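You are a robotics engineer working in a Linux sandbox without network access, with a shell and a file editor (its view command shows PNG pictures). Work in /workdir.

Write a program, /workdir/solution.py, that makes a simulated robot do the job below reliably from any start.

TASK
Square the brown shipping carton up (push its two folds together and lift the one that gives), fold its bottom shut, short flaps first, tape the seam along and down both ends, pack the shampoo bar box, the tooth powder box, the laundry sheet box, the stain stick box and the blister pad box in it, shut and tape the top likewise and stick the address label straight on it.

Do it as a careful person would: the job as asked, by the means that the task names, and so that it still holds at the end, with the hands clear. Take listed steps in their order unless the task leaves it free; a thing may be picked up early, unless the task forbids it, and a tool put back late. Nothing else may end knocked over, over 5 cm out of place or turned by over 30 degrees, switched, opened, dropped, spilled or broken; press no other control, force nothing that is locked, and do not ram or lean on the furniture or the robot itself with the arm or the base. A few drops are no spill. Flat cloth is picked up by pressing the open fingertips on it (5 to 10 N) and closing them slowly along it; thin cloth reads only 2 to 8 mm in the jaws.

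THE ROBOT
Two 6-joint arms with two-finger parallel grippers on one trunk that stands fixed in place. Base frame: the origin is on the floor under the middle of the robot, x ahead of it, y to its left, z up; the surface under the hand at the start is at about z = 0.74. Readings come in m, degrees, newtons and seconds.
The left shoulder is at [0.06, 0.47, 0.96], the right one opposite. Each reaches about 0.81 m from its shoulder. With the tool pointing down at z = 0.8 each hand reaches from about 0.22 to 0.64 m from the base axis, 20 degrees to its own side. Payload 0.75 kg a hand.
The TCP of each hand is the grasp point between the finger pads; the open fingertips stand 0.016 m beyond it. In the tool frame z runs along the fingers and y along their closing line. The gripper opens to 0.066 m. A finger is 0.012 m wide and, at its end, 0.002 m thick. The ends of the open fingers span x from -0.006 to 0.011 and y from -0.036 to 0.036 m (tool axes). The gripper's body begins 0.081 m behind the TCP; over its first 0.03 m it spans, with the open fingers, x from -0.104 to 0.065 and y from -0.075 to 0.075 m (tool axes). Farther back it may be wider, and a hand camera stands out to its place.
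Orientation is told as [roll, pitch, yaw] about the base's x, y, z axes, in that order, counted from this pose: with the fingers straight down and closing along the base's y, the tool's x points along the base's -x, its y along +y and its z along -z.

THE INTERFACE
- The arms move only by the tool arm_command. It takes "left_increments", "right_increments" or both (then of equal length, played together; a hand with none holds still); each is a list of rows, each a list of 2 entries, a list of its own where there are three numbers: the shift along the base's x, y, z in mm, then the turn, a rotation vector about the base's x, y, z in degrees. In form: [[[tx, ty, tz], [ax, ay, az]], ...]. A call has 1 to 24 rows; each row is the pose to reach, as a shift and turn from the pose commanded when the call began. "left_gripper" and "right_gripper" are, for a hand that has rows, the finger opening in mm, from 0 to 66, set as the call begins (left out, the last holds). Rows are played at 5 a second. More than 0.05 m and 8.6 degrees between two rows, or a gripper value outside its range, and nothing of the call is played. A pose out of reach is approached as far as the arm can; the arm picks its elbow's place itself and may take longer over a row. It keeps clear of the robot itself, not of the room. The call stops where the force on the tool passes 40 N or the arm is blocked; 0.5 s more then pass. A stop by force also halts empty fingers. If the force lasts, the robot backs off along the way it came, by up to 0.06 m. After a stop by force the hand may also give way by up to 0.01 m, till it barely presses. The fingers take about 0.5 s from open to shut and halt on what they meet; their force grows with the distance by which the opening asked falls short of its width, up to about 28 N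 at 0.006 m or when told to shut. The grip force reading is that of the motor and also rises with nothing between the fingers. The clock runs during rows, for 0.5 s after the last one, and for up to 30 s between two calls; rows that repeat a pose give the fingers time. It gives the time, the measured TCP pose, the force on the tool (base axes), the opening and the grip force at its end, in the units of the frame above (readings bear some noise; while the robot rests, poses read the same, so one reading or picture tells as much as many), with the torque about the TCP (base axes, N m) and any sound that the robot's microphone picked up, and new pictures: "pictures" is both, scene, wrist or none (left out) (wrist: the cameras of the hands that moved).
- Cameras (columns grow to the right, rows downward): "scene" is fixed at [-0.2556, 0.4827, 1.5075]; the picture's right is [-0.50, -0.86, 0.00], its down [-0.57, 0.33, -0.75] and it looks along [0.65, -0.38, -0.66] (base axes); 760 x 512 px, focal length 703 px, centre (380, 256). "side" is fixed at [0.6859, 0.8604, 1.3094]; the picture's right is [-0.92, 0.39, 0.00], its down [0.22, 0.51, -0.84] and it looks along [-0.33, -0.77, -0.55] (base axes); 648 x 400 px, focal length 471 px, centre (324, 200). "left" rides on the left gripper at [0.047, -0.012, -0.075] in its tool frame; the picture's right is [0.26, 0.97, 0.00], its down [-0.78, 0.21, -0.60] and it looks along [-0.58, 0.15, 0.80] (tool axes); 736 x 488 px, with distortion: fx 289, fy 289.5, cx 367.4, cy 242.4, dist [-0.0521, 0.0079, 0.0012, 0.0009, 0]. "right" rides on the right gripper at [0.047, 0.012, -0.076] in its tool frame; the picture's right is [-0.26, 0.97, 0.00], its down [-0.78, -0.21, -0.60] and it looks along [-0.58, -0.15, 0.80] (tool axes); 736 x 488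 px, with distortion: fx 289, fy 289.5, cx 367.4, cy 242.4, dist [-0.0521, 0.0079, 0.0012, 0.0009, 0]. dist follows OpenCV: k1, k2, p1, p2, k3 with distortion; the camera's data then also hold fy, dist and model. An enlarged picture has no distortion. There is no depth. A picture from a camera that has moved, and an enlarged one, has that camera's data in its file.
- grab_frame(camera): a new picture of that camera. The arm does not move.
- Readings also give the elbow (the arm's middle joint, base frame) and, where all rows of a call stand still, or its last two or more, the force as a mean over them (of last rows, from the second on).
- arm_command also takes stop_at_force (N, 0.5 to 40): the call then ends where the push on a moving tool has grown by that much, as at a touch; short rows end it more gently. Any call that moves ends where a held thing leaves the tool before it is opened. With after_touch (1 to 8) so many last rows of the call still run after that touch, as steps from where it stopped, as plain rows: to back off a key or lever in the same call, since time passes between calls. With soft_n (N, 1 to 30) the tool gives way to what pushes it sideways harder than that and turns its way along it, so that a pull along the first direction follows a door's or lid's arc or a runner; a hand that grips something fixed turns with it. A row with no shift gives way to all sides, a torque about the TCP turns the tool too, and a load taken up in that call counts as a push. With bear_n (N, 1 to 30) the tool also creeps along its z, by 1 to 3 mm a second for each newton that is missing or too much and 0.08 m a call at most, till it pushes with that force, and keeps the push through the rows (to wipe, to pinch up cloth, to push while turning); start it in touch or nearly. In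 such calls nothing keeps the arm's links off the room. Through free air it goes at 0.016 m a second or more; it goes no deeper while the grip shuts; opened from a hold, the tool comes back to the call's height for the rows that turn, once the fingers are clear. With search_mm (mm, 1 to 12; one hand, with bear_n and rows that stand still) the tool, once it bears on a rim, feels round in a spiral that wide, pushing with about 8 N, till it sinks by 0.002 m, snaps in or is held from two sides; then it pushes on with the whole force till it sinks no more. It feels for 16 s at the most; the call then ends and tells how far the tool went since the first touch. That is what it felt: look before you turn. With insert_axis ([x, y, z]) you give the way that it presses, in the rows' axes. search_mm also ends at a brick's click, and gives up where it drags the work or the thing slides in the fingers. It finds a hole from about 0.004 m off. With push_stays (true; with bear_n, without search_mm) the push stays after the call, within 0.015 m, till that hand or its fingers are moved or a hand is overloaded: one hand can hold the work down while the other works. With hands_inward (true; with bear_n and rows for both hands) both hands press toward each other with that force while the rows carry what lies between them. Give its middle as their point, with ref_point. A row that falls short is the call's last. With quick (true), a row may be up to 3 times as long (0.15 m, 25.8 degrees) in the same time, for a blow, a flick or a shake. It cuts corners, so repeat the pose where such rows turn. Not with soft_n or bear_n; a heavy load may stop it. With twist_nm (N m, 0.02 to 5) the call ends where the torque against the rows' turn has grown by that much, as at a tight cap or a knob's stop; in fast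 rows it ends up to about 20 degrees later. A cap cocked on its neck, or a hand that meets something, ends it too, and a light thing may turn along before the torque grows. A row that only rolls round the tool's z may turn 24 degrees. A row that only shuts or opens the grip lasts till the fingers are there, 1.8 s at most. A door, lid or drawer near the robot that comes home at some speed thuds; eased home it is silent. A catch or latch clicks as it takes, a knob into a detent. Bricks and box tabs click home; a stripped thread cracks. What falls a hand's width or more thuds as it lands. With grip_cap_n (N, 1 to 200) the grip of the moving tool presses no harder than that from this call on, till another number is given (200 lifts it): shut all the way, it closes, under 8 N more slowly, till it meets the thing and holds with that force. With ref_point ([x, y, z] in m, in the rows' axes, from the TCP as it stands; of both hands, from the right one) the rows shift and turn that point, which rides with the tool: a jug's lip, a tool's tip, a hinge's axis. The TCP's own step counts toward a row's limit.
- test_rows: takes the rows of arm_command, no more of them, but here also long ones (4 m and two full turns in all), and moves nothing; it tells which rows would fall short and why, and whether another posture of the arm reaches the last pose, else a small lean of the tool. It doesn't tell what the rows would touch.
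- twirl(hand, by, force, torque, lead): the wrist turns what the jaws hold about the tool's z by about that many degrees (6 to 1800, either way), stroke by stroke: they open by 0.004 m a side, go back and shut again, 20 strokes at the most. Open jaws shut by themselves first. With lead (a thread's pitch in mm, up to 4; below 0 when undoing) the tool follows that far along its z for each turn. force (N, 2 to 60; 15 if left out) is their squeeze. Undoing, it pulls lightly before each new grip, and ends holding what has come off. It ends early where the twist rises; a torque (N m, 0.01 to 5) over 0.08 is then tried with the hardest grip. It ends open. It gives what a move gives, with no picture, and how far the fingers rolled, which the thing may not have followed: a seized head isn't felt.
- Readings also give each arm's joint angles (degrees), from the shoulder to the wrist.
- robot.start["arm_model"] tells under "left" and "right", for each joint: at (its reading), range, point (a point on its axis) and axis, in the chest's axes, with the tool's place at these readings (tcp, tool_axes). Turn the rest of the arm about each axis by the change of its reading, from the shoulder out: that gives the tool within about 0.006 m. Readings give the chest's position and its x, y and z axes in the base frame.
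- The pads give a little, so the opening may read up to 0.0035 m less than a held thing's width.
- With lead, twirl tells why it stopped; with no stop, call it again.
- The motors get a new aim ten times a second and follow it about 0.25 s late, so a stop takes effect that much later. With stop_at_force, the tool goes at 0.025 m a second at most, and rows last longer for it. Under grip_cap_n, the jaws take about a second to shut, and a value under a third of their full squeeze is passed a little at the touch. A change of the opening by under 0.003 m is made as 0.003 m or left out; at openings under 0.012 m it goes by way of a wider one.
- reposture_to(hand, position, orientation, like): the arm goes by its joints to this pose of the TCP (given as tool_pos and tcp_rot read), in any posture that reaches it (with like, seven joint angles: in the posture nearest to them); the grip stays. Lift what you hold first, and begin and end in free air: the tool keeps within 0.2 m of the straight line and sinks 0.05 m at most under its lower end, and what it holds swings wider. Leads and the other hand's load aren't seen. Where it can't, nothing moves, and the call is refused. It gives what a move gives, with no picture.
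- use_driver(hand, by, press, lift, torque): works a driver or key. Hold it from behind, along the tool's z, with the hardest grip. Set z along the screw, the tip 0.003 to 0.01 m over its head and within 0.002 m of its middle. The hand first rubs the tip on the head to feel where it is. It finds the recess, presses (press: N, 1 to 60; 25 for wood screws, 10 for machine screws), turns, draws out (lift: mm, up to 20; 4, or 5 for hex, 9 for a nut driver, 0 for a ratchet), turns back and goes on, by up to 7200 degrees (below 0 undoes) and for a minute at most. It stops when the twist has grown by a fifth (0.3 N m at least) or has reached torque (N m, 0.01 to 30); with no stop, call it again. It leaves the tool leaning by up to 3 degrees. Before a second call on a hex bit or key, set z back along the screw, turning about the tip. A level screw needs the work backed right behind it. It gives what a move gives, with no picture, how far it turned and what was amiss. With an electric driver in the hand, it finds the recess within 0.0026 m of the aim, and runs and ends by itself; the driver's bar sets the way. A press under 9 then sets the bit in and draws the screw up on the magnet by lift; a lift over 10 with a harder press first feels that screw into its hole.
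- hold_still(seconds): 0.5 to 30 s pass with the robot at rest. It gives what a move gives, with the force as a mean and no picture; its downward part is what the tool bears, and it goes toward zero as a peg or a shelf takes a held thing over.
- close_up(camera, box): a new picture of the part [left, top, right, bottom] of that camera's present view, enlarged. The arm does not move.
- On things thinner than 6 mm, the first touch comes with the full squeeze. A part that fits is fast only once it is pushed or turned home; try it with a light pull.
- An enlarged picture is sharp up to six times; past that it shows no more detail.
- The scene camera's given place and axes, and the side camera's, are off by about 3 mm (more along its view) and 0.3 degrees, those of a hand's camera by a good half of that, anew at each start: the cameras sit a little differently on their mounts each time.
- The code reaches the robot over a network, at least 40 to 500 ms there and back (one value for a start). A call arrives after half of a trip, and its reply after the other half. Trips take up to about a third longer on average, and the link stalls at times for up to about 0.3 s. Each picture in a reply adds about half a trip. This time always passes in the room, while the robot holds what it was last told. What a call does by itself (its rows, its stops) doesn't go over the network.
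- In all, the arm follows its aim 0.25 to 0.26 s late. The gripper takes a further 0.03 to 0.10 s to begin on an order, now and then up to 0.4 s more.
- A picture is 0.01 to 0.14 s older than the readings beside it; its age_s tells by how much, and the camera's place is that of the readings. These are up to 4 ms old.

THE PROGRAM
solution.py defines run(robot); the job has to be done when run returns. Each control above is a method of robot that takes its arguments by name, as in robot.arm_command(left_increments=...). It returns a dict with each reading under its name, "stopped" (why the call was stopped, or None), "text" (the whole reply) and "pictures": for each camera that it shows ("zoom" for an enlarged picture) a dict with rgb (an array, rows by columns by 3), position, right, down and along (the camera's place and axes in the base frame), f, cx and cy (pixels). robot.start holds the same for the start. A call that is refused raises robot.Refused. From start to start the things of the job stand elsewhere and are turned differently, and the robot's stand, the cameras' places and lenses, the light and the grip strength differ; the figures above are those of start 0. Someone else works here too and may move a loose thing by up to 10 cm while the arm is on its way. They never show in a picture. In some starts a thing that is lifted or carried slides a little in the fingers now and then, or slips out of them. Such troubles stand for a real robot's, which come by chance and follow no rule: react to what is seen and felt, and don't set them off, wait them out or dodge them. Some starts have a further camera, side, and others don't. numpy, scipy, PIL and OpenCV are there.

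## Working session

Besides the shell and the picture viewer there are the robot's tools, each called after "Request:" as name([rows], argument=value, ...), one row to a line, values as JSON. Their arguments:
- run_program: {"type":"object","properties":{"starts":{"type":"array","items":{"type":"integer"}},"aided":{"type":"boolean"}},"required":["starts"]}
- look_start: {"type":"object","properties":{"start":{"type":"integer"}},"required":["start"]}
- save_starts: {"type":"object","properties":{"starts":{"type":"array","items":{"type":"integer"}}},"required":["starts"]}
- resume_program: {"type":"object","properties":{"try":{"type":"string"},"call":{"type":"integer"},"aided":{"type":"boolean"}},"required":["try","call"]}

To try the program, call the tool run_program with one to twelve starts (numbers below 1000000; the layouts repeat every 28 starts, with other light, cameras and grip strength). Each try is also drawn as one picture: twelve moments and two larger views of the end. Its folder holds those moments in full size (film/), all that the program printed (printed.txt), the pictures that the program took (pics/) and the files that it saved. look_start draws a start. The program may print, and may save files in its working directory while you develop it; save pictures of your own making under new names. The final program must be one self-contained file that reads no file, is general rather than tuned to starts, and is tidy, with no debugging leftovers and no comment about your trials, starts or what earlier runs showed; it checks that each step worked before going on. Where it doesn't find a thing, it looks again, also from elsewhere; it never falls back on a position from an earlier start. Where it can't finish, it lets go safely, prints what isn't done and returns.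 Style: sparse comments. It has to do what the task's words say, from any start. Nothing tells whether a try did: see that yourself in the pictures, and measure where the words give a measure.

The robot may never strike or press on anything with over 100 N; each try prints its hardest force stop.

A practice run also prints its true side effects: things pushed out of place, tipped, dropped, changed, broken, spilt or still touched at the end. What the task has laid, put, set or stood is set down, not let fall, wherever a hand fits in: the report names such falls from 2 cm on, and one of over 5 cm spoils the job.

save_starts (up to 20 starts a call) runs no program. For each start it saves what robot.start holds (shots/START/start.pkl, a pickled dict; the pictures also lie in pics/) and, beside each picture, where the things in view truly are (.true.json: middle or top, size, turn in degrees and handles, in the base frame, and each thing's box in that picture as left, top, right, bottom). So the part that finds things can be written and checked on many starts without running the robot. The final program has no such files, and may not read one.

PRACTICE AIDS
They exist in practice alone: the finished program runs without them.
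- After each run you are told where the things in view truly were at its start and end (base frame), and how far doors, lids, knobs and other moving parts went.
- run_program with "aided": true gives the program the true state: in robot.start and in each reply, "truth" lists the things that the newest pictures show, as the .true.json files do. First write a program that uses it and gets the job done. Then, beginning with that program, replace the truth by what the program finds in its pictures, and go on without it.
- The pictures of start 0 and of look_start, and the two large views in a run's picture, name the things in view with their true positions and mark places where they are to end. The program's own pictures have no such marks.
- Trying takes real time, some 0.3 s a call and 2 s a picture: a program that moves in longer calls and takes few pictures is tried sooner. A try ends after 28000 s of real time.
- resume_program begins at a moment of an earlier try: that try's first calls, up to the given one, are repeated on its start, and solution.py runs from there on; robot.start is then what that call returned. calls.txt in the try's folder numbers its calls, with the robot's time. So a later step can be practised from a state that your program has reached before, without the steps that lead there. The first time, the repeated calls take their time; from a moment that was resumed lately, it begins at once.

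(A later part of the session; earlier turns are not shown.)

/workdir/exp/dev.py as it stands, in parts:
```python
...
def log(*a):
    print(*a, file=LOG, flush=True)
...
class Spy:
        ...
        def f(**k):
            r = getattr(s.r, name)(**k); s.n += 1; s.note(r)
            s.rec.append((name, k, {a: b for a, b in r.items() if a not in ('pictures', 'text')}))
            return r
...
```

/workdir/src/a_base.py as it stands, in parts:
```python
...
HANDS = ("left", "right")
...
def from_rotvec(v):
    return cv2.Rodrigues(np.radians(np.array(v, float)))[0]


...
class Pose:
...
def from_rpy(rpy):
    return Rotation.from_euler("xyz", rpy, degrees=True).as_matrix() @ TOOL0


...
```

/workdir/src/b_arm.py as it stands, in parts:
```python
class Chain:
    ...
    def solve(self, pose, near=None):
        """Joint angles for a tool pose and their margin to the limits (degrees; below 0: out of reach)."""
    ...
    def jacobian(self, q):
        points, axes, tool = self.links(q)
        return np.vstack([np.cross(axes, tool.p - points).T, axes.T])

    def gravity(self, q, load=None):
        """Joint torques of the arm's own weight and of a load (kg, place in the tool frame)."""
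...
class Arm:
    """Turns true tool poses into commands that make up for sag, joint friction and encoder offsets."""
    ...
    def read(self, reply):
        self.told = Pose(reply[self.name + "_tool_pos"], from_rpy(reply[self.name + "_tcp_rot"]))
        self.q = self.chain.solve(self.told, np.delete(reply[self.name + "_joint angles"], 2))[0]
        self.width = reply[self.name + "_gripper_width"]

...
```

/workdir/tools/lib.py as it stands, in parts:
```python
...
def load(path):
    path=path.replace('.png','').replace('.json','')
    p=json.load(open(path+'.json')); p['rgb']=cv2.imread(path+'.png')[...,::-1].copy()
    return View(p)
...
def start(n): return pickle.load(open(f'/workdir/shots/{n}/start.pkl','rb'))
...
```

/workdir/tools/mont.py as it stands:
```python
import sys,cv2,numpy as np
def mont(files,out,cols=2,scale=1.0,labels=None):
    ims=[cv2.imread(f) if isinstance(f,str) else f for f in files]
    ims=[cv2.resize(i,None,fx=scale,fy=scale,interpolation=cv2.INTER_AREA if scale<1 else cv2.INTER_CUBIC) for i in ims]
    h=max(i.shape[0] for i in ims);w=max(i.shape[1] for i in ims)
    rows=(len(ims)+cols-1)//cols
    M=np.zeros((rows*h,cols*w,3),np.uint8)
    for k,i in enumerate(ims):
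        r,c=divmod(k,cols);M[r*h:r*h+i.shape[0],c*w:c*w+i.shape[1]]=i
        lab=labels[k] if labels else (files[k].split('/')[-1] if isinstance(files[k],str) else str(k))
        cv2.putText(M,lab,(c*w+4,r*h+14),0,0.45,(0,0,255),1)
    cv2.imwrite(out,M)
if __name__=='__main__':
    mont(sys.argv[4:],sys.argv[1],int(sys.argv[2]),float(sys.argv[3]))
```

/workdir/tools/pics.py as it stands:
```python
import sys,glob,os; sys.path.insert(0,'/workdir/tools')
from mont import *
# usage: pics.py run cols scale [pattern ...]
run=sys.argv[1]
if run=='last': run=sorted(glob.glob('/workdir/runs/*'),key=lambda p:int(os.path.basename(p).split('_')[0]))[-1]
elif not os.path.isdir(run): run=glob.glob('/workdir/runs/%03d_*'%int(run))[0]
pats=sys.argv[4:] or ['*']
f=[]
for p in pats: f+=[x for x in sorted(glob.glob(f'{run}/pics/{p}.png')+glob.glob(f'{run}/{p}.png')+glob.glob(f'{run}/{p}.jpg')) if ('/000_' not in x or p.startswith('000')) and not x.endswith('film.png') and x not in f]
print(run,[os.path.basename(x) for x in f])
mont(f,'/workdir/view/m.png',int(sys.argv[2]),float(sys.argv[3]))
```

```bash
cd /workdir && cat > tools/lg.sh <<'E'
#!/bin/bash
# lg.sh run start tail [width]
cd /workdir; r=$(printf "runs/%03d_start%d" $1 $2); echo $r; tail -5 $r/printed.txt; sed -e 's/ r=\[[^]]*\]//g' -e 's/ w=[0-9.]* q=\[[^]]*\]//g' -e 's/ rt=[0-9]*//' -e 's/  */ /g' $r/log.txt | tail -${3:-30} | cut -c1-${4:-200}
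E
for s in 9 12 15; do grep '^cal' runs/014_start$s/log.txt; tools/lg.sh 14 $s 27; done; grep '^cal' runs/014_start23/log.txt; tools/lg.sh 14 23 22
```

```text
cal [-3.8, -2.4, 0.0] -0.4 0.9 [[-0.6, -0.8, 0.3, 3.3, -0.3, 0.8], [1.5, -0.6, 0.3, -4.6, 0.4, -1.4]]
runs/014_start9
[16] t=28.3 | l [454 243 766] d=[-0.7 0.9 -1.5] F=[0 0 4] | r [417 -224 766] d=[-1.4 1.1 -2.5] F=[0 1 3]
[17] t=29.2 | l [457 242 768] d=[2.0 0.2 0.6] F=[-2 0 -4] | r [420 -225 768] d=[1.3 -0.0 -0.2] F=[1 1 -6]
[18] touch t=31.0 | l [457 240 758] d=[2.1 -1.7 8.3] F=[-7 6 18] | r [423 -224 759] d=[4.3 0.9 9.6] F=[-9 -8 24]
dz 0.0010015945047021635 0.0009675550951729894
[19] t=32.3 | l [455 242 762] d=[-0.1 -0.0 0.7] F=[7 -3 -5] | r [421 -226 761] d=[2.4 -1.1 -1.4] F=[6 4 -5]
[20] left in t=34.1 | l [453 216 760] d=[0.3 1.2 -0.3] F=[-6 5 3] | r [420 -226 759] d=[1.4 -1.0 -1.1] F=[1 1 3]
[21] left down t=35.2 | l [454 216 758] d=[0.7 0.4 2.9] F=[-11 7 12] | r [420 -226 759] d=[1.3 -1.1 -1.3] F=[1 1 2]
[22] truth bw=178.0 lw=2.0 rw=2.0 C [0.446, 0.086, 0.742] -94.0 0 gun [0.574, -0.251, 0.769] 8.0 0
[23] push t=36.7 | l [455 214 758] d=[2.7 8.8 3.1] F=[-10 10 13] | r [419 -216 759] d=[-0.3 -1.3 -0.9] F=[-6 -3 2]
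[24] truth bw=178.0 lw=2.0 rw=2.0 C [0.447, 0.085, 0.742] -95.0 0 gun [0.574, -0.251, 0.769] 8.0 0
[25] lift 7 t=38.1 | l [456 213 758] d=[3.3 7.9 3.1] F=[-7 8 10] | r [421 -215 780] d=[1.2 -0.8 -0.6] F=[1 0 -6]
[26] truth bw=178.0 lw=2.0 rw=2.0 C [0.447, 0.083, 0.742] -95.0 0 gun [0.574, -0.251, 0.769] 8.0 0
[27] lift 14 t=39.6 | l [456 213 758] d=[3.5 7.5 3.1] F=[-7 7 10] | r [421 -211 800] d=[1.2 -0.9 -1.5] F=[0 0 -6]
[28] truth bw=178.0 lw=2.0 rw=2.0 C [0.448, 0.083, 0.742] -95.0 0 gun [0.574, -0.251, 0.769] 8.0 0
[29] lift 22 t=41.3 | l [456 212 758] d=[3.5 7.1 3.4] F=[-7 7 10] | r [421 -204 823] d=[0.5 -0.7 -1.4] F=[0 0 -6]
[30] truth bw=178.0 lw=2.0 rw=2.0 C [0.448, 0.083, 0.742] -95.0 0 gun [0.574, -0.251, 0.769] 8.0 0
[31] lift 32 t=43.0 | l [456 212 758] d=[3.7 6.7 3.4] F=[-6 7 9] | r [423 -190 849] d=[1.3 -0.5 -1.8] F=[1 0 -5]
[32] truth bw=178.0 lw=2.0 rw=2.0 C [0.448, 0.082, 0.742] -95.0 0 gun [0.574, -0.251, 0.769] 8.0 0
[33] lift 50 t=45.3 | l [456 212 758] d=[3.9 6.5 3.4] F=[-6 6 10] | r [424 -155 889] d=[0.1 -0.0 -1.1] F=[-6 -5 0]
[34] truth bw=178.0 lw=2.0 rw=2.0 C [0.448, 0.082, 0.742] -95.0 0 gun [0.574, -0.251, 0.769] 8.0 0
[35] lift 70 t=47.5 | l [456 211 758] d=[4.0 6.2 3.4] F=[-5 7 10] | r [429 -103 919] d=[1.0 0.3 -1.5] F=[-7 -6 -1]
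[36] truth bw=178.0 lw=2.0 rw=2.0 C [0.448, 0.082, 0.742] -95.0 0 gun [0.574, -0.251, 0.769] 8.0 0
[37] off t=49.3 | r [425 -131 932] d=[-1.1 0.3 -2.4] F=[9 8 0]
[38] truth bw=178.0 lw=2.0 rw=2.0 C [0.448, 0.082, 0.742] -95.0 0 gun [0.574, -0.251, 0.769] 8.0 0
[39] off t=51.3 | r [423 -162 970] d=[-0.3 -0.1 -4.1] F=[8 6 -1]
[40] truth bw=178.0 lw=2.0 rw=2.0 C [0.448, 0.081, 0.742] -95.0 0 gun [0.574, -0.251, 0.769] 8.0 0
[42] truth bw=178.0 lw=2.0 rw=2.0 C [0.448, 0.081, 0.742] -95.0 0 gun [0.574, -0.251, 0.769] 8.0 0
cal [1.5, -2.6, 0.0] -0.1 0.84 [[-0.6, -0.5, -0.2, 2.9, -1.1, -0.8], [1.3, 0.7, -0.2, -2.6, -0.6, 4.3]]
runs/014_start12
[16] t=27.8 | l [469 249 767] d=[-1.4 0.0 -1.2] F=[1 0 4] | r [451 -214 768] d=[-2.2 4.7 -0.2] F=[-2 0 8]
[17] t=28.6 | l [471 249 769] d=[1.4 0.1 1.1] F=[-4 1 -2] | r [453 -219 767] d=[-0.5 0.3 -1.3] F=[-7 -2 4]
[18] touch t=30.4 | l [472 248 757] d=[2.1 -0.7 7.5] F=[-13 8 19] | r [456 -215 754] d=[2.6 4.4 4.6] F=[-7 -2 11]
dz 0.00024462689302007234 -0.004005438105637804
[19] t=31.6 | l [470 250 760] d=[0.4 1.2 -0.1] F=[7 -2 -6] | r [457 -221 756] d=[3.8 -1.5 -1.2] F=[8 4 -6]
[20] left in t=33.4 | l [470 224 759] d=[1.2 2.0 -0.3] F=[-8 4 3] | r [457 -221 756] d=[3.9 -1.5 0.3] F=[-2 0 6]
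[21] left down t=34.4 | l [471 223 757] d=[1.4 0.5 3.3] F=[-9 8 10] | r [457 -221 756] d=[4.0 -1.5 0.4] F=[0 0 6]
[22] truth bw=178.0 lw=2.0 rw=2.0 C [0.463, 0.093, 0.742] -92.0 0 gun [0.532, -0.303, 0.769] 8.0 0
[23] push t=35.9 | l [475 219 757] d=[6.6 14.7 3.0] F=[-15 14 15] | r [456 -207 752] d=[1.8 -5.4 -3.2] F=[-7 -4 2]
[24] truth bw=178.0 lw=2.0 rw=2.0 C [0.465, 0.088, 0.742] -93.0 0 gun [0.532, -0.303, 0.769] 8.0 0
[25] lift 7 t=37.2 | l [475 219 757] d=[6.7 14.5 3.0] F=[-14 12 15] | r [457 -204 774] d=[2.8 -3.6 -1.9] F=[0 -1 -5]
[26] truth bw=178.0 lw=2.0 rw=2.0 C [0.465, 0.088, 0.742] -93.0 0 gun [0.532, -0.303, 0.769] 8.0 0
[27] lift 14 t=38.5 | l [475 219 757] d=[6.9 14.2 3.0] F=[-13 12 14] | r [456 -200 792] d=[1.9 -3.7 -4.3] F=[-1 0 -5]
[28] truth bw=178.0 lw=2.0 rw=2.0 C [0.465, 0.087, 0.742] -93.0 0 gun [0.532, -0.303, 0.769] 8.0 0
[29] lift 22 t=40.1 | l [476 219 757] d=[7.2 14.2 3.2] F=[-11 12 13] | r [456 -193 816] d=[2.0 -3.9 -2.9] F=[1 0 -6]
[30] truth bw=178.0 lw=2.0 rw=2.0 C [0.465, 0.087, 0.742] -93.0 0 gun [0.532, -0.303, 0.769] 8.0 0
[31] lift 32 t=41.6 | l [476 219 757] d=[7.4 13.9 3.1] F=[-12 11 12] | r [457 -179 841] d=[2.1 -3.5 -4.0] F=[1 0 -5]
[32] truth bw=178.0 lw=2.0 rw=2.0 C [0.465, 0.087, 0.742] -93.0 0 gun [0.532, -0.303, 0.769] 8.0 0
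[33] lift 50 t=43.7 | l [476 218 757] d=[7.5 13.5 3.1] F=[-11 11 13] | r [457 -143 882] d=[1.1 -2.4 -3.2] F=[-8 -6 -1]
[34] truth bw=178.0 lw=2.0 rw=2.0 C [0.465, 0.087, 0.742] -93.0 0 gun [0.532, -0.303, 0.769] 8.0 0
[35] lift 70 t=45.9 | l [477 217 757] d=[8.1 12.6 3.4] F=[-10 9 12] | r [460 -92 912] d=[1.9 -2.5 -3.4] F=[-10 -8 -1]
[36] truth bw=178.0 lw=2.0 rw=2.0 C [0.465, 0.086, 0.742] -93.0 0 gun [0.532, -0.303, 0.769] 8.0 0
[37] off t=47.6 | r [458 -126 931] d=[2.0 -1.2 -2.8] F=[11 9 0]
[38] truth bw=178.0 lw=2.0 rw=2.0 C [0.465, 0.086, 0.742] -93.0 0 gun [0.532, -0.303, 0.769] 8.0 0
[39] off t=49.5 | r [457 -157 970] d=[1.3 -1.5 -4.1] F=[8 5 0]
[40] truth bw=178.0 lw=2.0 rw=2.0 C [0.466, 0.086, 0.742] -93.0 0 gun [0.532, -0.303, 0.769] 8.0 0
[42] truth bw=178.0 lw=2.0 rw=2.0 C [0.466, 0.085, 0.742] -93.0 0 gun [0.532, -0.303, 0.769] 8.0 0
cal [-10.7, 8.2, 0.0] 0.7 0.92 [[-0.2, -0.5, 0.3, -2.6, 3.0, -1.8], [0.6, -0.9, 0.3, 1.3, -1.1, 0.7]]
runs/014_start15
[16] t=36.6 | l [420 382 768] d=[-0.7 0.0 -0.2] F=[2 1 4] | r [434 -85 765] d=[-0.5 1.0 -3.4] F=[1 2 2]
[17] t=37.7 | r [435 -87 768] d=[0.1 -1.0 -0.5] F=[0 0 -4]
[18] touch t=40.0 | l [420 382 756] d=[-1.0 0.1 6.2] F=[-15 5 26] | r [436 -81 760] d=[1.1 5.2 10.5] F=[-10 -9 17]
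dz -0.0010127063576889084 0.0018923589790869055
[19] t=41.7 | l [419 382 757] d=[-2.1 0.0 -1.6] F=[8 0 -5] | r [435 -86 763] d=[0.3 0.6 0.2] F=[8 8 -6]
[20] left in t=43.8 | l [421 357 757] d=[-0.4 2.3 -1.0] F=[-5 3 5] | r [435 -86 763] d=[0.3 0.7 1.7] F=[-2 -1 6]
[21] left down t=45.2 | l [422 357 757] d=[0.0 1.9 3.8] F=[-10 6 20] | r [435 -86 763] d=[0.4 0.6 1.7] F=[-2 -2 6]
[22] truth bw=178.0 lw=2.0 rw=2.0 C [0.437, 0.216, 0.742] -89.0 0 gun [0.465, -0.185, 0.769] 7.0 1
[23] push t=47.8 | l [425 354 757] d=[2.7 23.9 3.8] F=[-18 18 29] | r [443 -75 761] d=[9.1 -13.3 -0.5] F=[-10 -16 7]
[24] truth bw=178.0 lw=2.0 rw=2.0 C [0.441, 0.215, 0.742] -89.0 0 gun [0.465, -0.185, 0.769] 7.0 0
[25] lift 7 t=49.9 stopped in row 3 (left hand): the force on the tool passed its limit at 40 N (the readings are from after the stop); the commanded pose is now the measured one | l [425 355 757] d=[
[26] truth bw=178.0 lw=2.0 rw=2.0 C [0.442, 0.214, 0.742] -88.0 0 gun [0.465, -0.185, 0.769] 7.0 0
[27] lift 14 t=52.6 | l [431 351 758] d=[8.9 20.7 4.9] F=[-12 13 10] | r [452 -75 804] d=[18.2 -18.6 1.7] F=[1 -8 -5]
[28] truth bw=177.6 lw=2.4 rw=2.4 C [0.448, 0.211, 0.753] -89.0 5 gun [0.465, -0.185, 0.769] 7.0 0
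[29] lift 22 t=55.0 | l [432 351 758] d=[9.3 20.6 4.9] F=[-9 14 9] | r [457 -72 828] d=[23.4 -22.5 2.7] F=[1 -9 -5]
[30] truth bw=170.8 lw=9.2 rw=9.2 C [0.448, 0.211, 0.754] -89.0 6 gun [0.465, -0.185, 0.769] 7.0 0
[31] lift 32 t=57.4 | l [432 350 758] d=[9.8 19.9 5.1] F=[-8 13 8] | r [452 -50 857] d=[18.9 -14.3 5.9] F=[-8 -16 1]
[32] truth bw=145.2 lw=34.8 rw=34.8 C [0.448, 0.209, 0.742] -89.0 0 gun [0.465, -0.185, 0.769] 7.0 0
[33] lift 50 t=60.4 | l [427 356 758] d=[5.1 4.0 4.8] F=[6 1 -7] | r [443 -28 898] d=[10.2 -5.2 6.3] F=[-10 -14 -1]
[34] truth bw=141.3 lw=38.7 rw=38.7 C [0.442, 0.214, 0.752] -89.0 5 gun [0.465, -0.185, 0.769] 7.0 0
[35] lift 70 t=63.2 | l [426 356 758] d=[4.7 4.2 5.0] F=[6 2 -6] | r [438 20 923] d=[6.4 -8.7 1.6] F=[-4 -6 0] || right hand out of reach approached as far as the arm can: row 6 (row 6: the arm is str
[36] truth bw=117.6 lw=62.4 rw=62.4 C [0.441, 0.213, 0.747] -89.0 2 gun [0.465, -0.185, 0.769] 7.0 0
[37] off t=65.5 | r [438 4 922] d=[5.9 -3.4 -11.8] F=[14 15 1]
[38] truth bw=126.2 lw=53.8 rw=53.8 C [0.441, 0.212, 0.751] -89.0 4 gun [0.465, -0.185, 0.769] 7.0 0
[39] off t=68.2 | r [435 -23 962] d=[2.1 -0.5 -12.1] F=[14 15 2]
[40] truth bw=168.9 lw=11.1 rw=11.1 C [0.441, 0.209, 0.742] -89.0 0 gun [0.465, -0.185, 0.769] 7.0 0
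[42] truth bw=168.9 lw=11.1 rw=11.1 C [0.441, 0.209, 0.742] -89.0 0 gun [0.465, -0.185, 0.769] 7.0 0
cal [-2.0, -0.9, 0.0] -0.5 0.92 [[0.1, -0.3, -0.1, 0.8, -0.3, -2.1], [1.5, -0.7, 0.2, -4.6, 0.0, 1.8]]
runs/014_start23
[22] lift t=36.8 | r [363 -298 963] d=[-1.2 0.8 -3.1] F=[1 1 -10]
[23] truth bw=178.0 lw=2.0 rw=2.0 C [0.494, 0.142, 0.742] -91.0 0 gun [0.442, -0.279, 0.949] -3.0 17
[24] reposture t=38.9 | r [479 -59 1042] d=[-0.0 -0.0 -0.0] F=[-8 -6 -6]
[25] t=40.1 | r [480 -57 976] d=[-2.0 -0.3 -4.3] F=[0 0 0]
[26] t=40.8 | r [482 -57 981] d=[0.4 -0.1 0.5] F=[1 -1 -8]
[27] truth bw=178.0 lw=2.0 rw=2.0 C [0.494, 0.141, 0.742] -91.0 0 gun [0.543, -0.058, 0.929] 1.0 90
[28] truth bw=178.0 lw=2.0 rw=2.0 C [0.494, 0.141, 0.742] -91.0 0 gun [0.543, -0.058, 0.929] 1.0 90
[29] press t=42.9 | r [484 -55 957] d=[2.6 2.2 8.9] F=[-1 0 4]
[30] truth bw=178.0 lw=2.0 rw=2.0 C [0.494, 0.141, 0.742] -92.0 0 gun [0.547, -0.054, 0.908] 3.0 90
[31] truth bw=178.0 lw=2.0 rw=2.0 C [0.494, 0.141, 0.742] -92.0 0 gun [0.547, -0.054, 0.908] 3.0 90
[32] roll t=44.9 | r [445 -57 957] d=[3.5 -0.0 11.0] F=[8 7 -1]
[33] truth bw=178.0 lw=2.0 rw=2.0 C [0.494, 0.141, 0.742] -92.0 0 gun [0.508, -0.056, 0.908] 2.0 90
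[34] roll t=46.3 | r [442 -57 977] d=[6.8 0.4 12.3] F=[-5 -4 2]
[35] truth bw=178.0 lw=2.0 rw=2.0 C [0.494, 0.141, 0.742] -92.0 0 gun [0.492, -0.056, 0.915] 3.0 90
[36] roll t=48.1 | r [475 -55 983] d=[4.0 1.6 15.7] F=[-7 -4 6]
[37] truth bw=178.0 lw=2.0 rw=2.0 C [0.495, 0.141, 0.742] -92.0 0 gun [0.497, -0.057, 0.908] -2.0 90
[38] truth bw=178.0 lw=2.0 rw=2.0 C [0.495, 0.141, 0.742] -92.0 0 gun [0.497, -0.057, 0.908] -2.0 90
[39] raise t=50.2 | r [453 -57 1008] d=[1.1 0.1 -3.1] F=[3 2 -8]
[40] truth bw=178.0 lw=2.0 rw=2.0 C [0.495, 0.141, 0.742] -92.0 0 gun [0.473, -0.06, 0.933] -66.0 88
[41] raise t=52.5 | r [432 -57 1058] d=[0.3 -0.4 -3.5] F=[4 2 -8]
[42] truth bw=178.0 lw=2.0 rw=2.0 C [0.495, 0.141, 0.742] -92.0 0 gun [0.452, -0.06, 0.983] -65.0 88
[43] truth bw=178.0 lw=2.0 rw=2.0 C [0.495, 0.141, 0.742] -92.0 0 gun [0.452, -0.06, 0.983] -64.0 88
```

```bash
cd /workdir && python3 tools/pics.py runs/014_start15 4 0.45 '*zoom'
```

```text
runs/014_start15 ['028_zoom.png', '031_zoom.png', '033_zoom.png', '035_zoom.png', '038_zoom.png', '040_zoom.png', '043_zoom.png', '045_zoom.png', '048_zoom.png', '050_zoom.png', '053_zoom.png']
```

View /workdir/view/m.png

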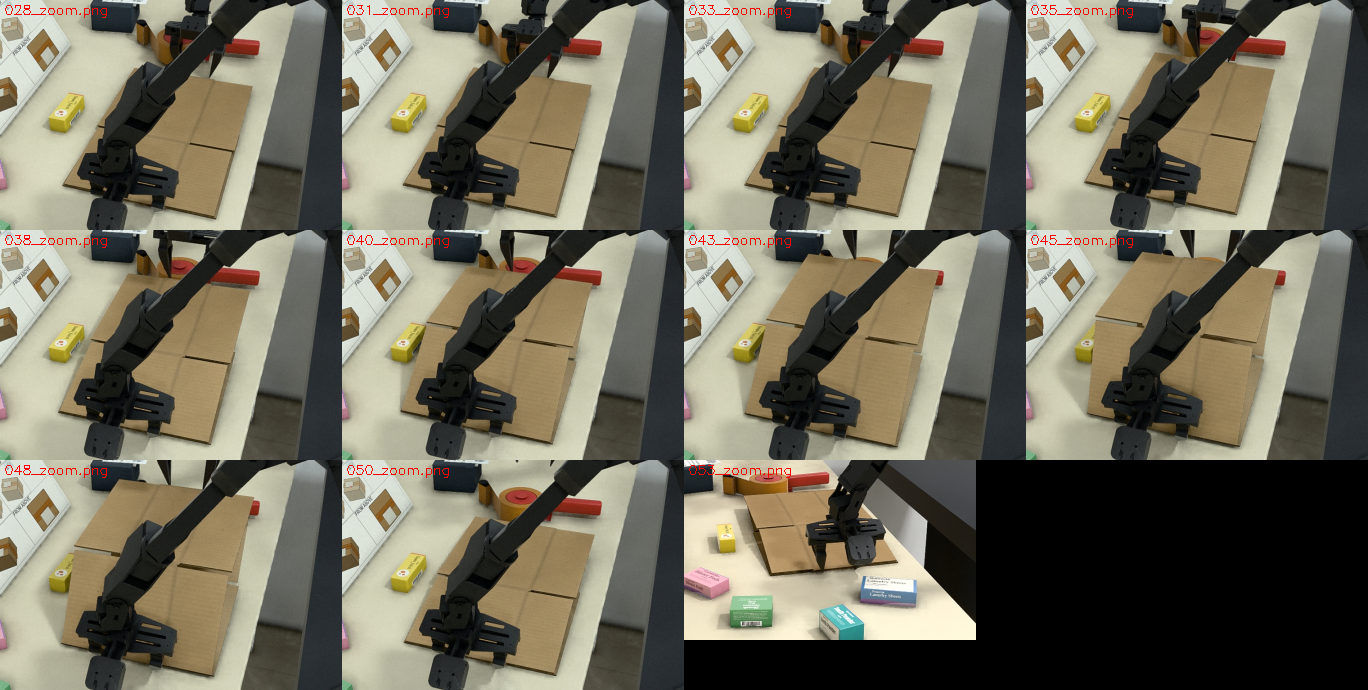

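```bash
cd /workdir && python3 tools/pics.py runs/014_start23 3 0.65 '*zoom'
```

```text
runs/014_start23 ['033_zoom.png', '034_zoom.png', '036_zoom.png', '037_zoom.png', '039_zoom.png', '042_zoom.png', '044_zoom.png', '045_zoom.png', '047_zoom.png', '050_zoom.png', '051_zoom.png']
```

View /workdir/view/m.png

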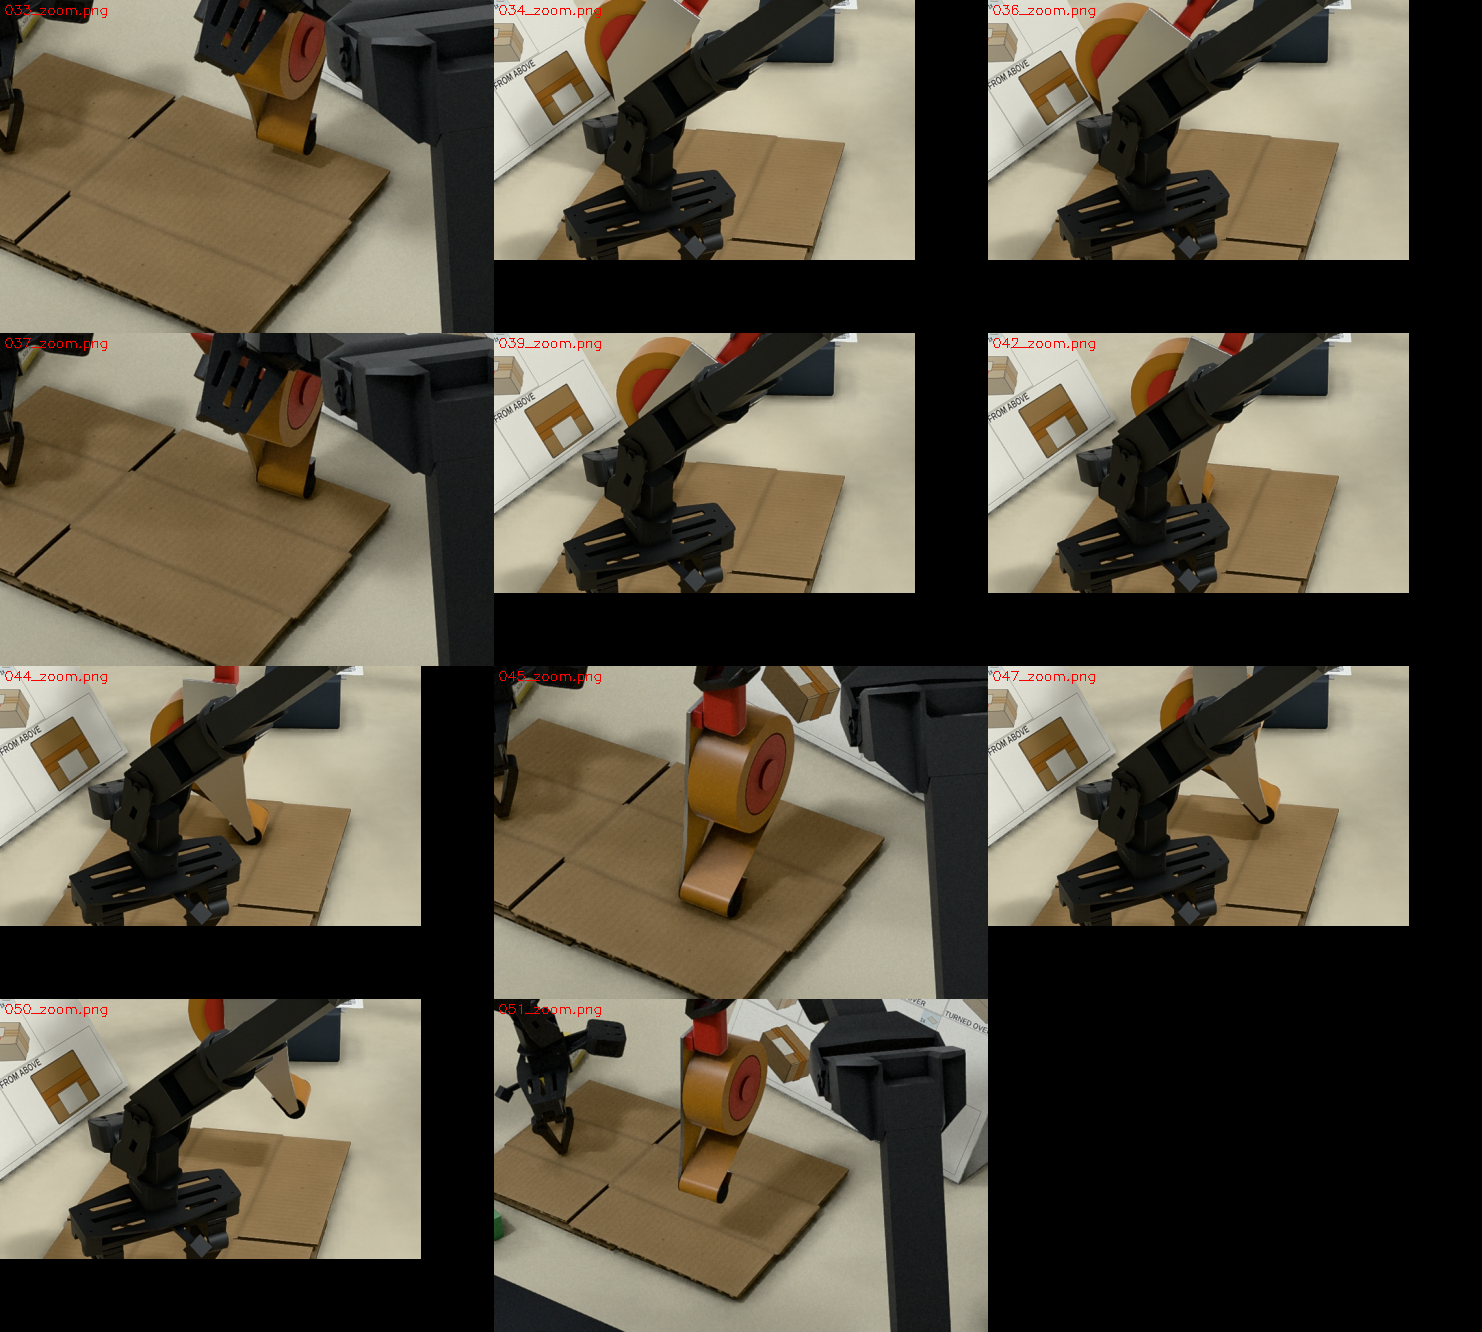

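```bash
cd /workdir && python3 - <<'E'
import cv2,numpy as np,glob
r='runs/014_start23/pics/'
g=lambda k: cv2.imread(r+f'{k}_zoom.png')
c=[g('050')[0:230,280:540],g('047')[60:290,290:550],g('045')[170:400,220:480],g('051')[110:340,220:480]]
c=[cv2.resize(x,None,fx=2.4,fy=2.4,interpolation=cv2.INTER_CUBIC) for x in c]
cv2.imwrite('view/m.png',np.vstack([np.hstack(c[:2]),np.hstack(c[2:])]))
E
ls runs/012_start23/pics | grep png | head -30; ls view
```

```text
000_left.png
000_right.png
000_scene.png
000_side.png
002_right.png
003_right.png
005_right.png
006_right.png
006_scene.png
007_zoom.png
010_right.png
010_scene.png
011_zoom.png
012_zoom.png
m.png
m0.png
m1.png
```

View /workdir/view/m.png

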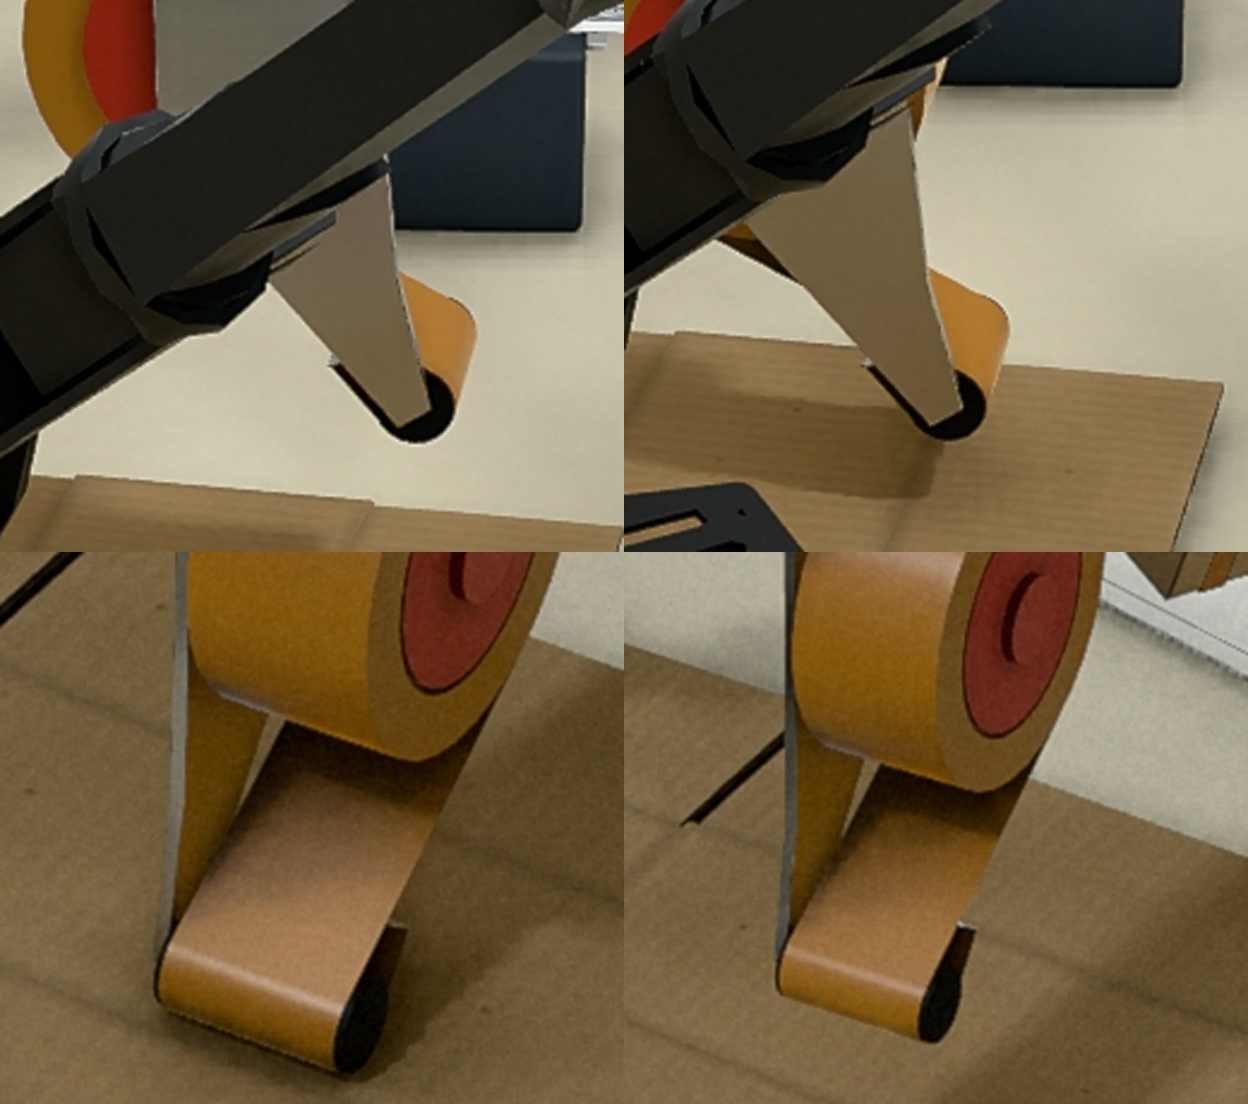

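```bash
cd /workdir && cat > tools/stiff.py <<'E'
exec(open('/workdir/tools/lib.py').read())
import re
for run in sys.argv[1:]:
    n=int(re.search(r'start(\d+)',run).group(1)); st=start(n)
    rec=pickle.load(open(run+'/rec.pkl','rb'))
    for h in HANDS:
        arm=Arm(h,st); sent=arm.sent; D=[];T=[];Gv=[]
        for name,k,r in rec:
            if h+'_tool_pos' not in r: continue
            arm.read(r)
            if name=='arm_command' and k.get(h+'_increments'):
                d,w=k[h+'_increments'][-1]; sent=Pose(sent.p+np.array(d)/1000,from_rotvec(w)@sent.R)
                if r.get('stopped'): sent=arm.told; continue
            elif name=='reposture_to' and k['hand']==h: sent=Pose(k['position'],from_rpy(k['orientation']))
            else: continue
            qc,m=arm.chain.solve(sent,arm.q)
            if m<1 or abs(arm.q[4])<12: continue
            J=arm.chain.jacobian(arm.q); tau=J.T@np.r_[r[h+'_ft_force'],r[h+'_ft_torque']]
            D.append(arm.q-qc);T.append(tau);Gv.append(arm.chain.gravity(arm.q))
        D,T,Gv=map(np.array,(D,T,Gv)); out=[]
        for j in range(6):
            A=np.column_stack([T[:,j],Gv[:,j],np.ones(len(D))]); c=np.linalg.lstsq(A,D[:,j],rcond=None)[0]
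            out.append('j%d %.2f g%.2f c%.2f e%.2f(%.2f)'%(j+1,*c,np.std(A@c-D[:,j]),np.std(D[:,j])))
        print(run[-7:],h[0],len(D),' | '.join(out))
E
python3 tools/stiff.py runs/014_start* runs/013_start11
```

```text
start12 l 20 j1 0.61 g0.00 c-0.28 e0.66(0.89) | j2 0.38 g0.03 c0.82 e0.32(0.86) | j3 0.20 g0.33 c-0.35 e0.23(0.45) | j4 -0.13 g1.02 c0.37 e0.26(0.33) | j5 0.05 g0.03 c-0.01 e0.28(0.29) | j6 1.56 g-2677.28 c-0.14 e0.21(0.37)
start12 r 22 j1 0.20 g0.00 c0.26 e0.28(0.32) | j2 0.37 g-0.09 c1.95 e0.62(0.93) | j3 0.21 g0.48 c-0.81 e0.23(0.51) | j4 0.33 g-0.36 c-0.57 e0.22(0.25) | j5 -0.07 g-0.67 c-0.58 e0.40(0.44) | j6 1.87 g921.04 c0.06 e0.51(0.53)
start15 l 18 j1 0.81 g0.00 c0.12 e0.66(1.32) | j2 0.30 g-0.09 c1.33 e0.65(0.96) | j3 0.15 g0.20 c-0.07 e0.27(0.44) | j4 0.69 g1.59 c0.60 e0.32(0.55) | j5 0.21 g-0.18 c0.11 e0.30(0.49) | j6 4.95 g-2178.72 c-0.64 e0.49(0.68)
start15 r 20 j1 0.71 g0.00 c0.07 e0.49(1.08) | j2 0.25 g0.02 c1.23 e0.89(1.04) | j3 -0.01 g0.21 c-0.07 e0.48(0.48) | j4 0.14 g-0.31 c-0.48 e0.28(0.30) | j5 0.15 g-0.59 c-0.42 e0.51(0.61) | j6 6.67 g6712.79 c-0.12 e0.40(0.80)
start23 l 9 j1 -0.11 g0.00 c-0.12 e0.08(0.12) | j2 0.28 g-0.02 c0.93 e0.48(0.90) | j3 0.21 g-0.05 c0.51 e0.27(0.45) | j4 -0.20 g0.21 c-0.03 e0.29(0.30) | j5 0.05 g0.79 c0.22 e0.25(0.37) | j6 1.22 g-1349.75 c-0.16 e0.40(0.43)
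start23 r 23 j1 -0.03 g0.00 c-0.09 e0.16(0.16) | j2 0.35 g-0.02 c0.91 e0.50(0.89) | j3 0.20 g0.16 c0.14 e0.29(0.52) | j4 0.22 g0.43 c0.25 e0.52(0.54) | j5 -0.02 g0.51 c-0.08 e0.31(0.37) | j6 3.76 g-313.12 c-0.30 e0.58(0.78)
_start9 l 20 j1 0.21 g0.00 c-0.42 e0.50(0.52) | j2 0.41 g0.03 c0.82 e0.40(0.85) | j3 0.14 g0.09 c0.29 e0.23(0.35) | j4 0.36 g1.29 c0.44 e0.28(0.33) | j5 0.13 g0.40 c0.06 e0.20(0.34) | j6 4.02 g3634.65 c-0.28 e0.32(0.44)
_start9 r 22 j1 0.00 g0.00 c0.15 e0.13(0.13) | j2 0.33 g-0.12 c2.19 e0.55(0.87) | j3 0.18 g0.35 c-0.43 e0.20(0.39) | j4 0.18 g-0.27 c-0.51 e0.23(0.24) | j5 0.01 g-0.84 c-0.53 e0.35(0.39) | j6 6.40 g-5850.04 c0.04 e0.38(0.50)
start11 l 18 j1 -0.11 g0.00 c-0.06 e0.21(0.22) | j2 0.35 g0.05 c0.55 e0.29(0.69) | j3 0.26 g0.07 c0.31 e0.22(0.37) | j4 0.17 g-0.70 c-0.42 e0.55(0.58) | j5 0.04 g-0.08 c0.07 e0.27(0.28) | j6 3.32 g-1765.64 c-0.39 e0.52(0.80)
start11 r 19 j1 0.22 g0.00 c0.27 e0.35(0.40) | j2 0.35 g0.01 c1.29 e0.58(0.98) | j3 0.20 g0.47 c-0.87 e0.24(0.46) | j4 0.17 g-0.96 c-0.68 e0.25(0.29) | j5 0.11 g-0.51 c-0.49 e0.47(0.51) | j6 3.66 g2866.88 c-0.19 e0.38(0.55)
```

```bash
cd /workdir && cat > tools/stiff.py <<'E'
exec(open('/workdir/tools/lib.py').read())
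import re
for run in sys.argv[1:]:
    n=int(re.search(r'start(\d+)',run).group(1)); st=start(n)
    rec=pickle.load(open(run+'/rec.pkl','rb'))
    for h in HANDS:
        arm=Arm(h,st); sent=arm.sent
        for i,(name,k,r) in enumerate(rec):
            if h+'_tool_pos' not in r: continue
            arm.read(r)
            if name=='arm_command' and k.get(h+'_increments'):
                d,w=k[h+'_increments'][-1]; sent=Pose(sent.p+np.array(d)/1000,from_rotvec(w)@sent.R)
                if r.get('stopped'): sent=arm.told; continue
            elif name=='reposture_to' and k['hand']==h: sent=Pose(k['position'],from_rpy(k['orientation']))
            else: continue
            qc,m=arm.chain.solve(sent,arm.q)
            if m<1 or i<14: continue
            J=arm.chain.jacobian(arm.q); w=np.r_[r[h+'_ft_force'],r[h+'_ft_torque']]; tau=J.T@w
            print(h[0],i+1,arm.q-qc-arm.SAG*arm.chain.gravity(arm.q),tau,w)
E
python3 tools/stiff.py runs/014_start15
```

```text
l 15 [-0.4   0.92 -0.4   0.75  0.3  -0.69] [-0.66  0.46 -2.28  0.12 -1.49 -0.  ] [ 8.4  -0.2  -3.2   0.    0.14 -0.05]
l 16 [-0.16 -0.77 -0.1   0.31 -0.02 -0.49] [-0.47 -1.56 -1.44  0.03 -0.23 -0.08] [ 2.3   1.1   3.5  -0.04  0.2  -0.15]
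l 18 [-0.51 -1.65  0.54  0.34  1.44 -0.78] [-0.29 -6.25  2.39 -0.4   3.3  -0.04] [-14.6    5.    26.2   -0.05   0.66  -0.27]
l 19 [-0.31  0.88 -0.02  1.22 -0.2  -1.53] [-0.56  0.46 -2.28  0.19 -1.27  0.  ] [ 7.6  -0.2  -4.9  -0.06  0.15 -0.05]
l 20 [-0.61 -0.65  0.64  0.45  0.01 -0.96] [-0.4  -0.63  1.78 -0.3   1.19  0.01] [-5.4   3.    5.4  -0.1   0.31 -0.1 ]
l 21 [-0.6  -1.39  0.64  0.12  0.59 -0.28] [-0.64 -4.84  1.53 -0.44  2.41 -0.06] [-9.7   5.6  20.    0.05  0.82 -0.34]
l 23 [-3.94 -1.57  0.98 -0.37  1.38 -2.56] [-4.11 -5.85  4.78 -1.84  3.8  -0.22] [-18.4   18.4   29.     0.     1.3   -0.67]
l 27 [-3.3  -1.56  0.48 -0.72  0.18 -1.77] [-3.41 -0.94  4.18 -1.55  1.64 -0.2 ] [-11.5   13.3   10.     0.12   0.32  -0.31]
l 29 [-3.28 -1.5   0.35 -0.79  0.27 -1.77] [-3.81 -1.21  3.19 -1.49  1.12 -0.2 ] [-8.9  13.5   9.3   0.09  0.29 -0.3 ]
l 31 [-3.18 -1.49  0.26 -0.81  0.23 -1.72] [-3.57 -0.66  3.22 -1.58  1.17 -0.31] [-8.   13.    7.8   0.09  0.44 -0.46]
l 33 [-0.52  0.05 -0.54 -0.12 -0.26 -0.13] [-1.14  1.52 -1.23 -0.18 -1.25 -0.03] [ 6.3   1.2  -6.8   0.05  0.06 -0.05]
l 35 [-0.55 -0.02 -0.46 -0.11 -0.22 -0.26] [-1.22  1.26 -1.23 -0.3  -1.29 -0.12] [ 5.8   1.7  -6.1   0.1  -0.05 -0.1 ]
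r 15 [ 0.07 -0.67  0.85 -0.35 -0.85  0.49] [0.52 0.64 2.88 0.09 1.93 0.05] [-8.1  -6.5   0.8   0.12 -0.04 -0.06]
r 16 [ 0.15 -0.74  0.05 -0.67 -0.89  0.44] [ 0.21 -1.21 -1.05  0.   -0.23 -0.07] [ 1.3   1.6   1.9  -0.2   0.1   0.09]
r 17 [ 0.36  1.    1.02 -0.68 -1.31  0.29] [ 0.01  2.07  0.92 -0.22 -0.14 -0.09] [ 0.2   0.1  -4.3   0.04 -0.2   0.05]
r 18 [ 0.65 -1.57  0.12 -0.43  0.02 -0.38] [ 0.59 -6.29  0.31  0.03  2.59 -0.11] [-9.7  -8.6  17.4  -0.37  0.21  0.16]
r 19 [ 0.41  1.05  0.01 -0.06 -1.19 -0.29] [ 0.18  0.51 -2.8   0.23 -2.25  0.02] [ 8.    8.5  -5.5   0.07 -0.06 -0.03]
r 20 [ 0.51 -1.    0.18 -0.61 -0.92  0.05] [ 0.55 -2.67 -0.66  0.07  0.51 -0.06] [-2.4  -1.1   6.2  -0.19  0.    0.06]
r 21 [ 0.49 -1.    0.18 -0.61 -0.92  0.04] [ 0.2  -2.34 -0.48  0.02  0.52 -0.01] [-2.   -1.5   5.6  -0.18  0.04  0.02]
r 23 [-1.39 -0.94  0.99 -0.86 -0.33 -1.13] [-2.07 -0.09  4.52 -0.8   3.46 -0.2 ] [-10.3  -16.2    7.     0.19   0.14   0.22]
r 27 [-2.55  1.09  0.07 -0.51  0.38 -1.91] [-3.22  3.41  2.81 -1.37  0.8  -0.27] [ 1.   -7.8  -5.1   0.09 -0.08  0.26]
r 29 [-3.17  1.18 -0.33 -0.56  0.72 -2.35] [-3.83  3.61  3.13 -1.61  1.02 -0.3 ] [ 1.1  -9.2  -5.3   0.06 -0.05  0.3 ]
r 31 [-2.18 -0.87 -0.56 -0.6   0.38 -1.36] [-2.59  0.89  4.04 -1.23  3.16 -0.26] [ -8.2  -15.6    1.4    0.01  -0.11   0.24]
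r 33 [-1.12 -0.81 -0.75  0.03  0.23 -0.5 ] [-0.88  1.32  4.03 -0.46  3.26 -0.07] [-10.4  -14.    -0.6    0.17  -0.07   0.06]
r 37 [-0.55  1.98 -0.05  0.03 -0.53 -0.42] [-0.85 -1.19 -3.49 -0.2  -3.92 -0.01] [14.1  14.8   0.8  -0.14  0.06  0.02]
r 39 [-0.07  1.5   0.9  -0.06 -1.47 -0.23] [-0.32 -1.08 -4.04  0.11 -4.23  0.01] [13.9  15.2   1.6   0.11 -0.04 -0.02]
```

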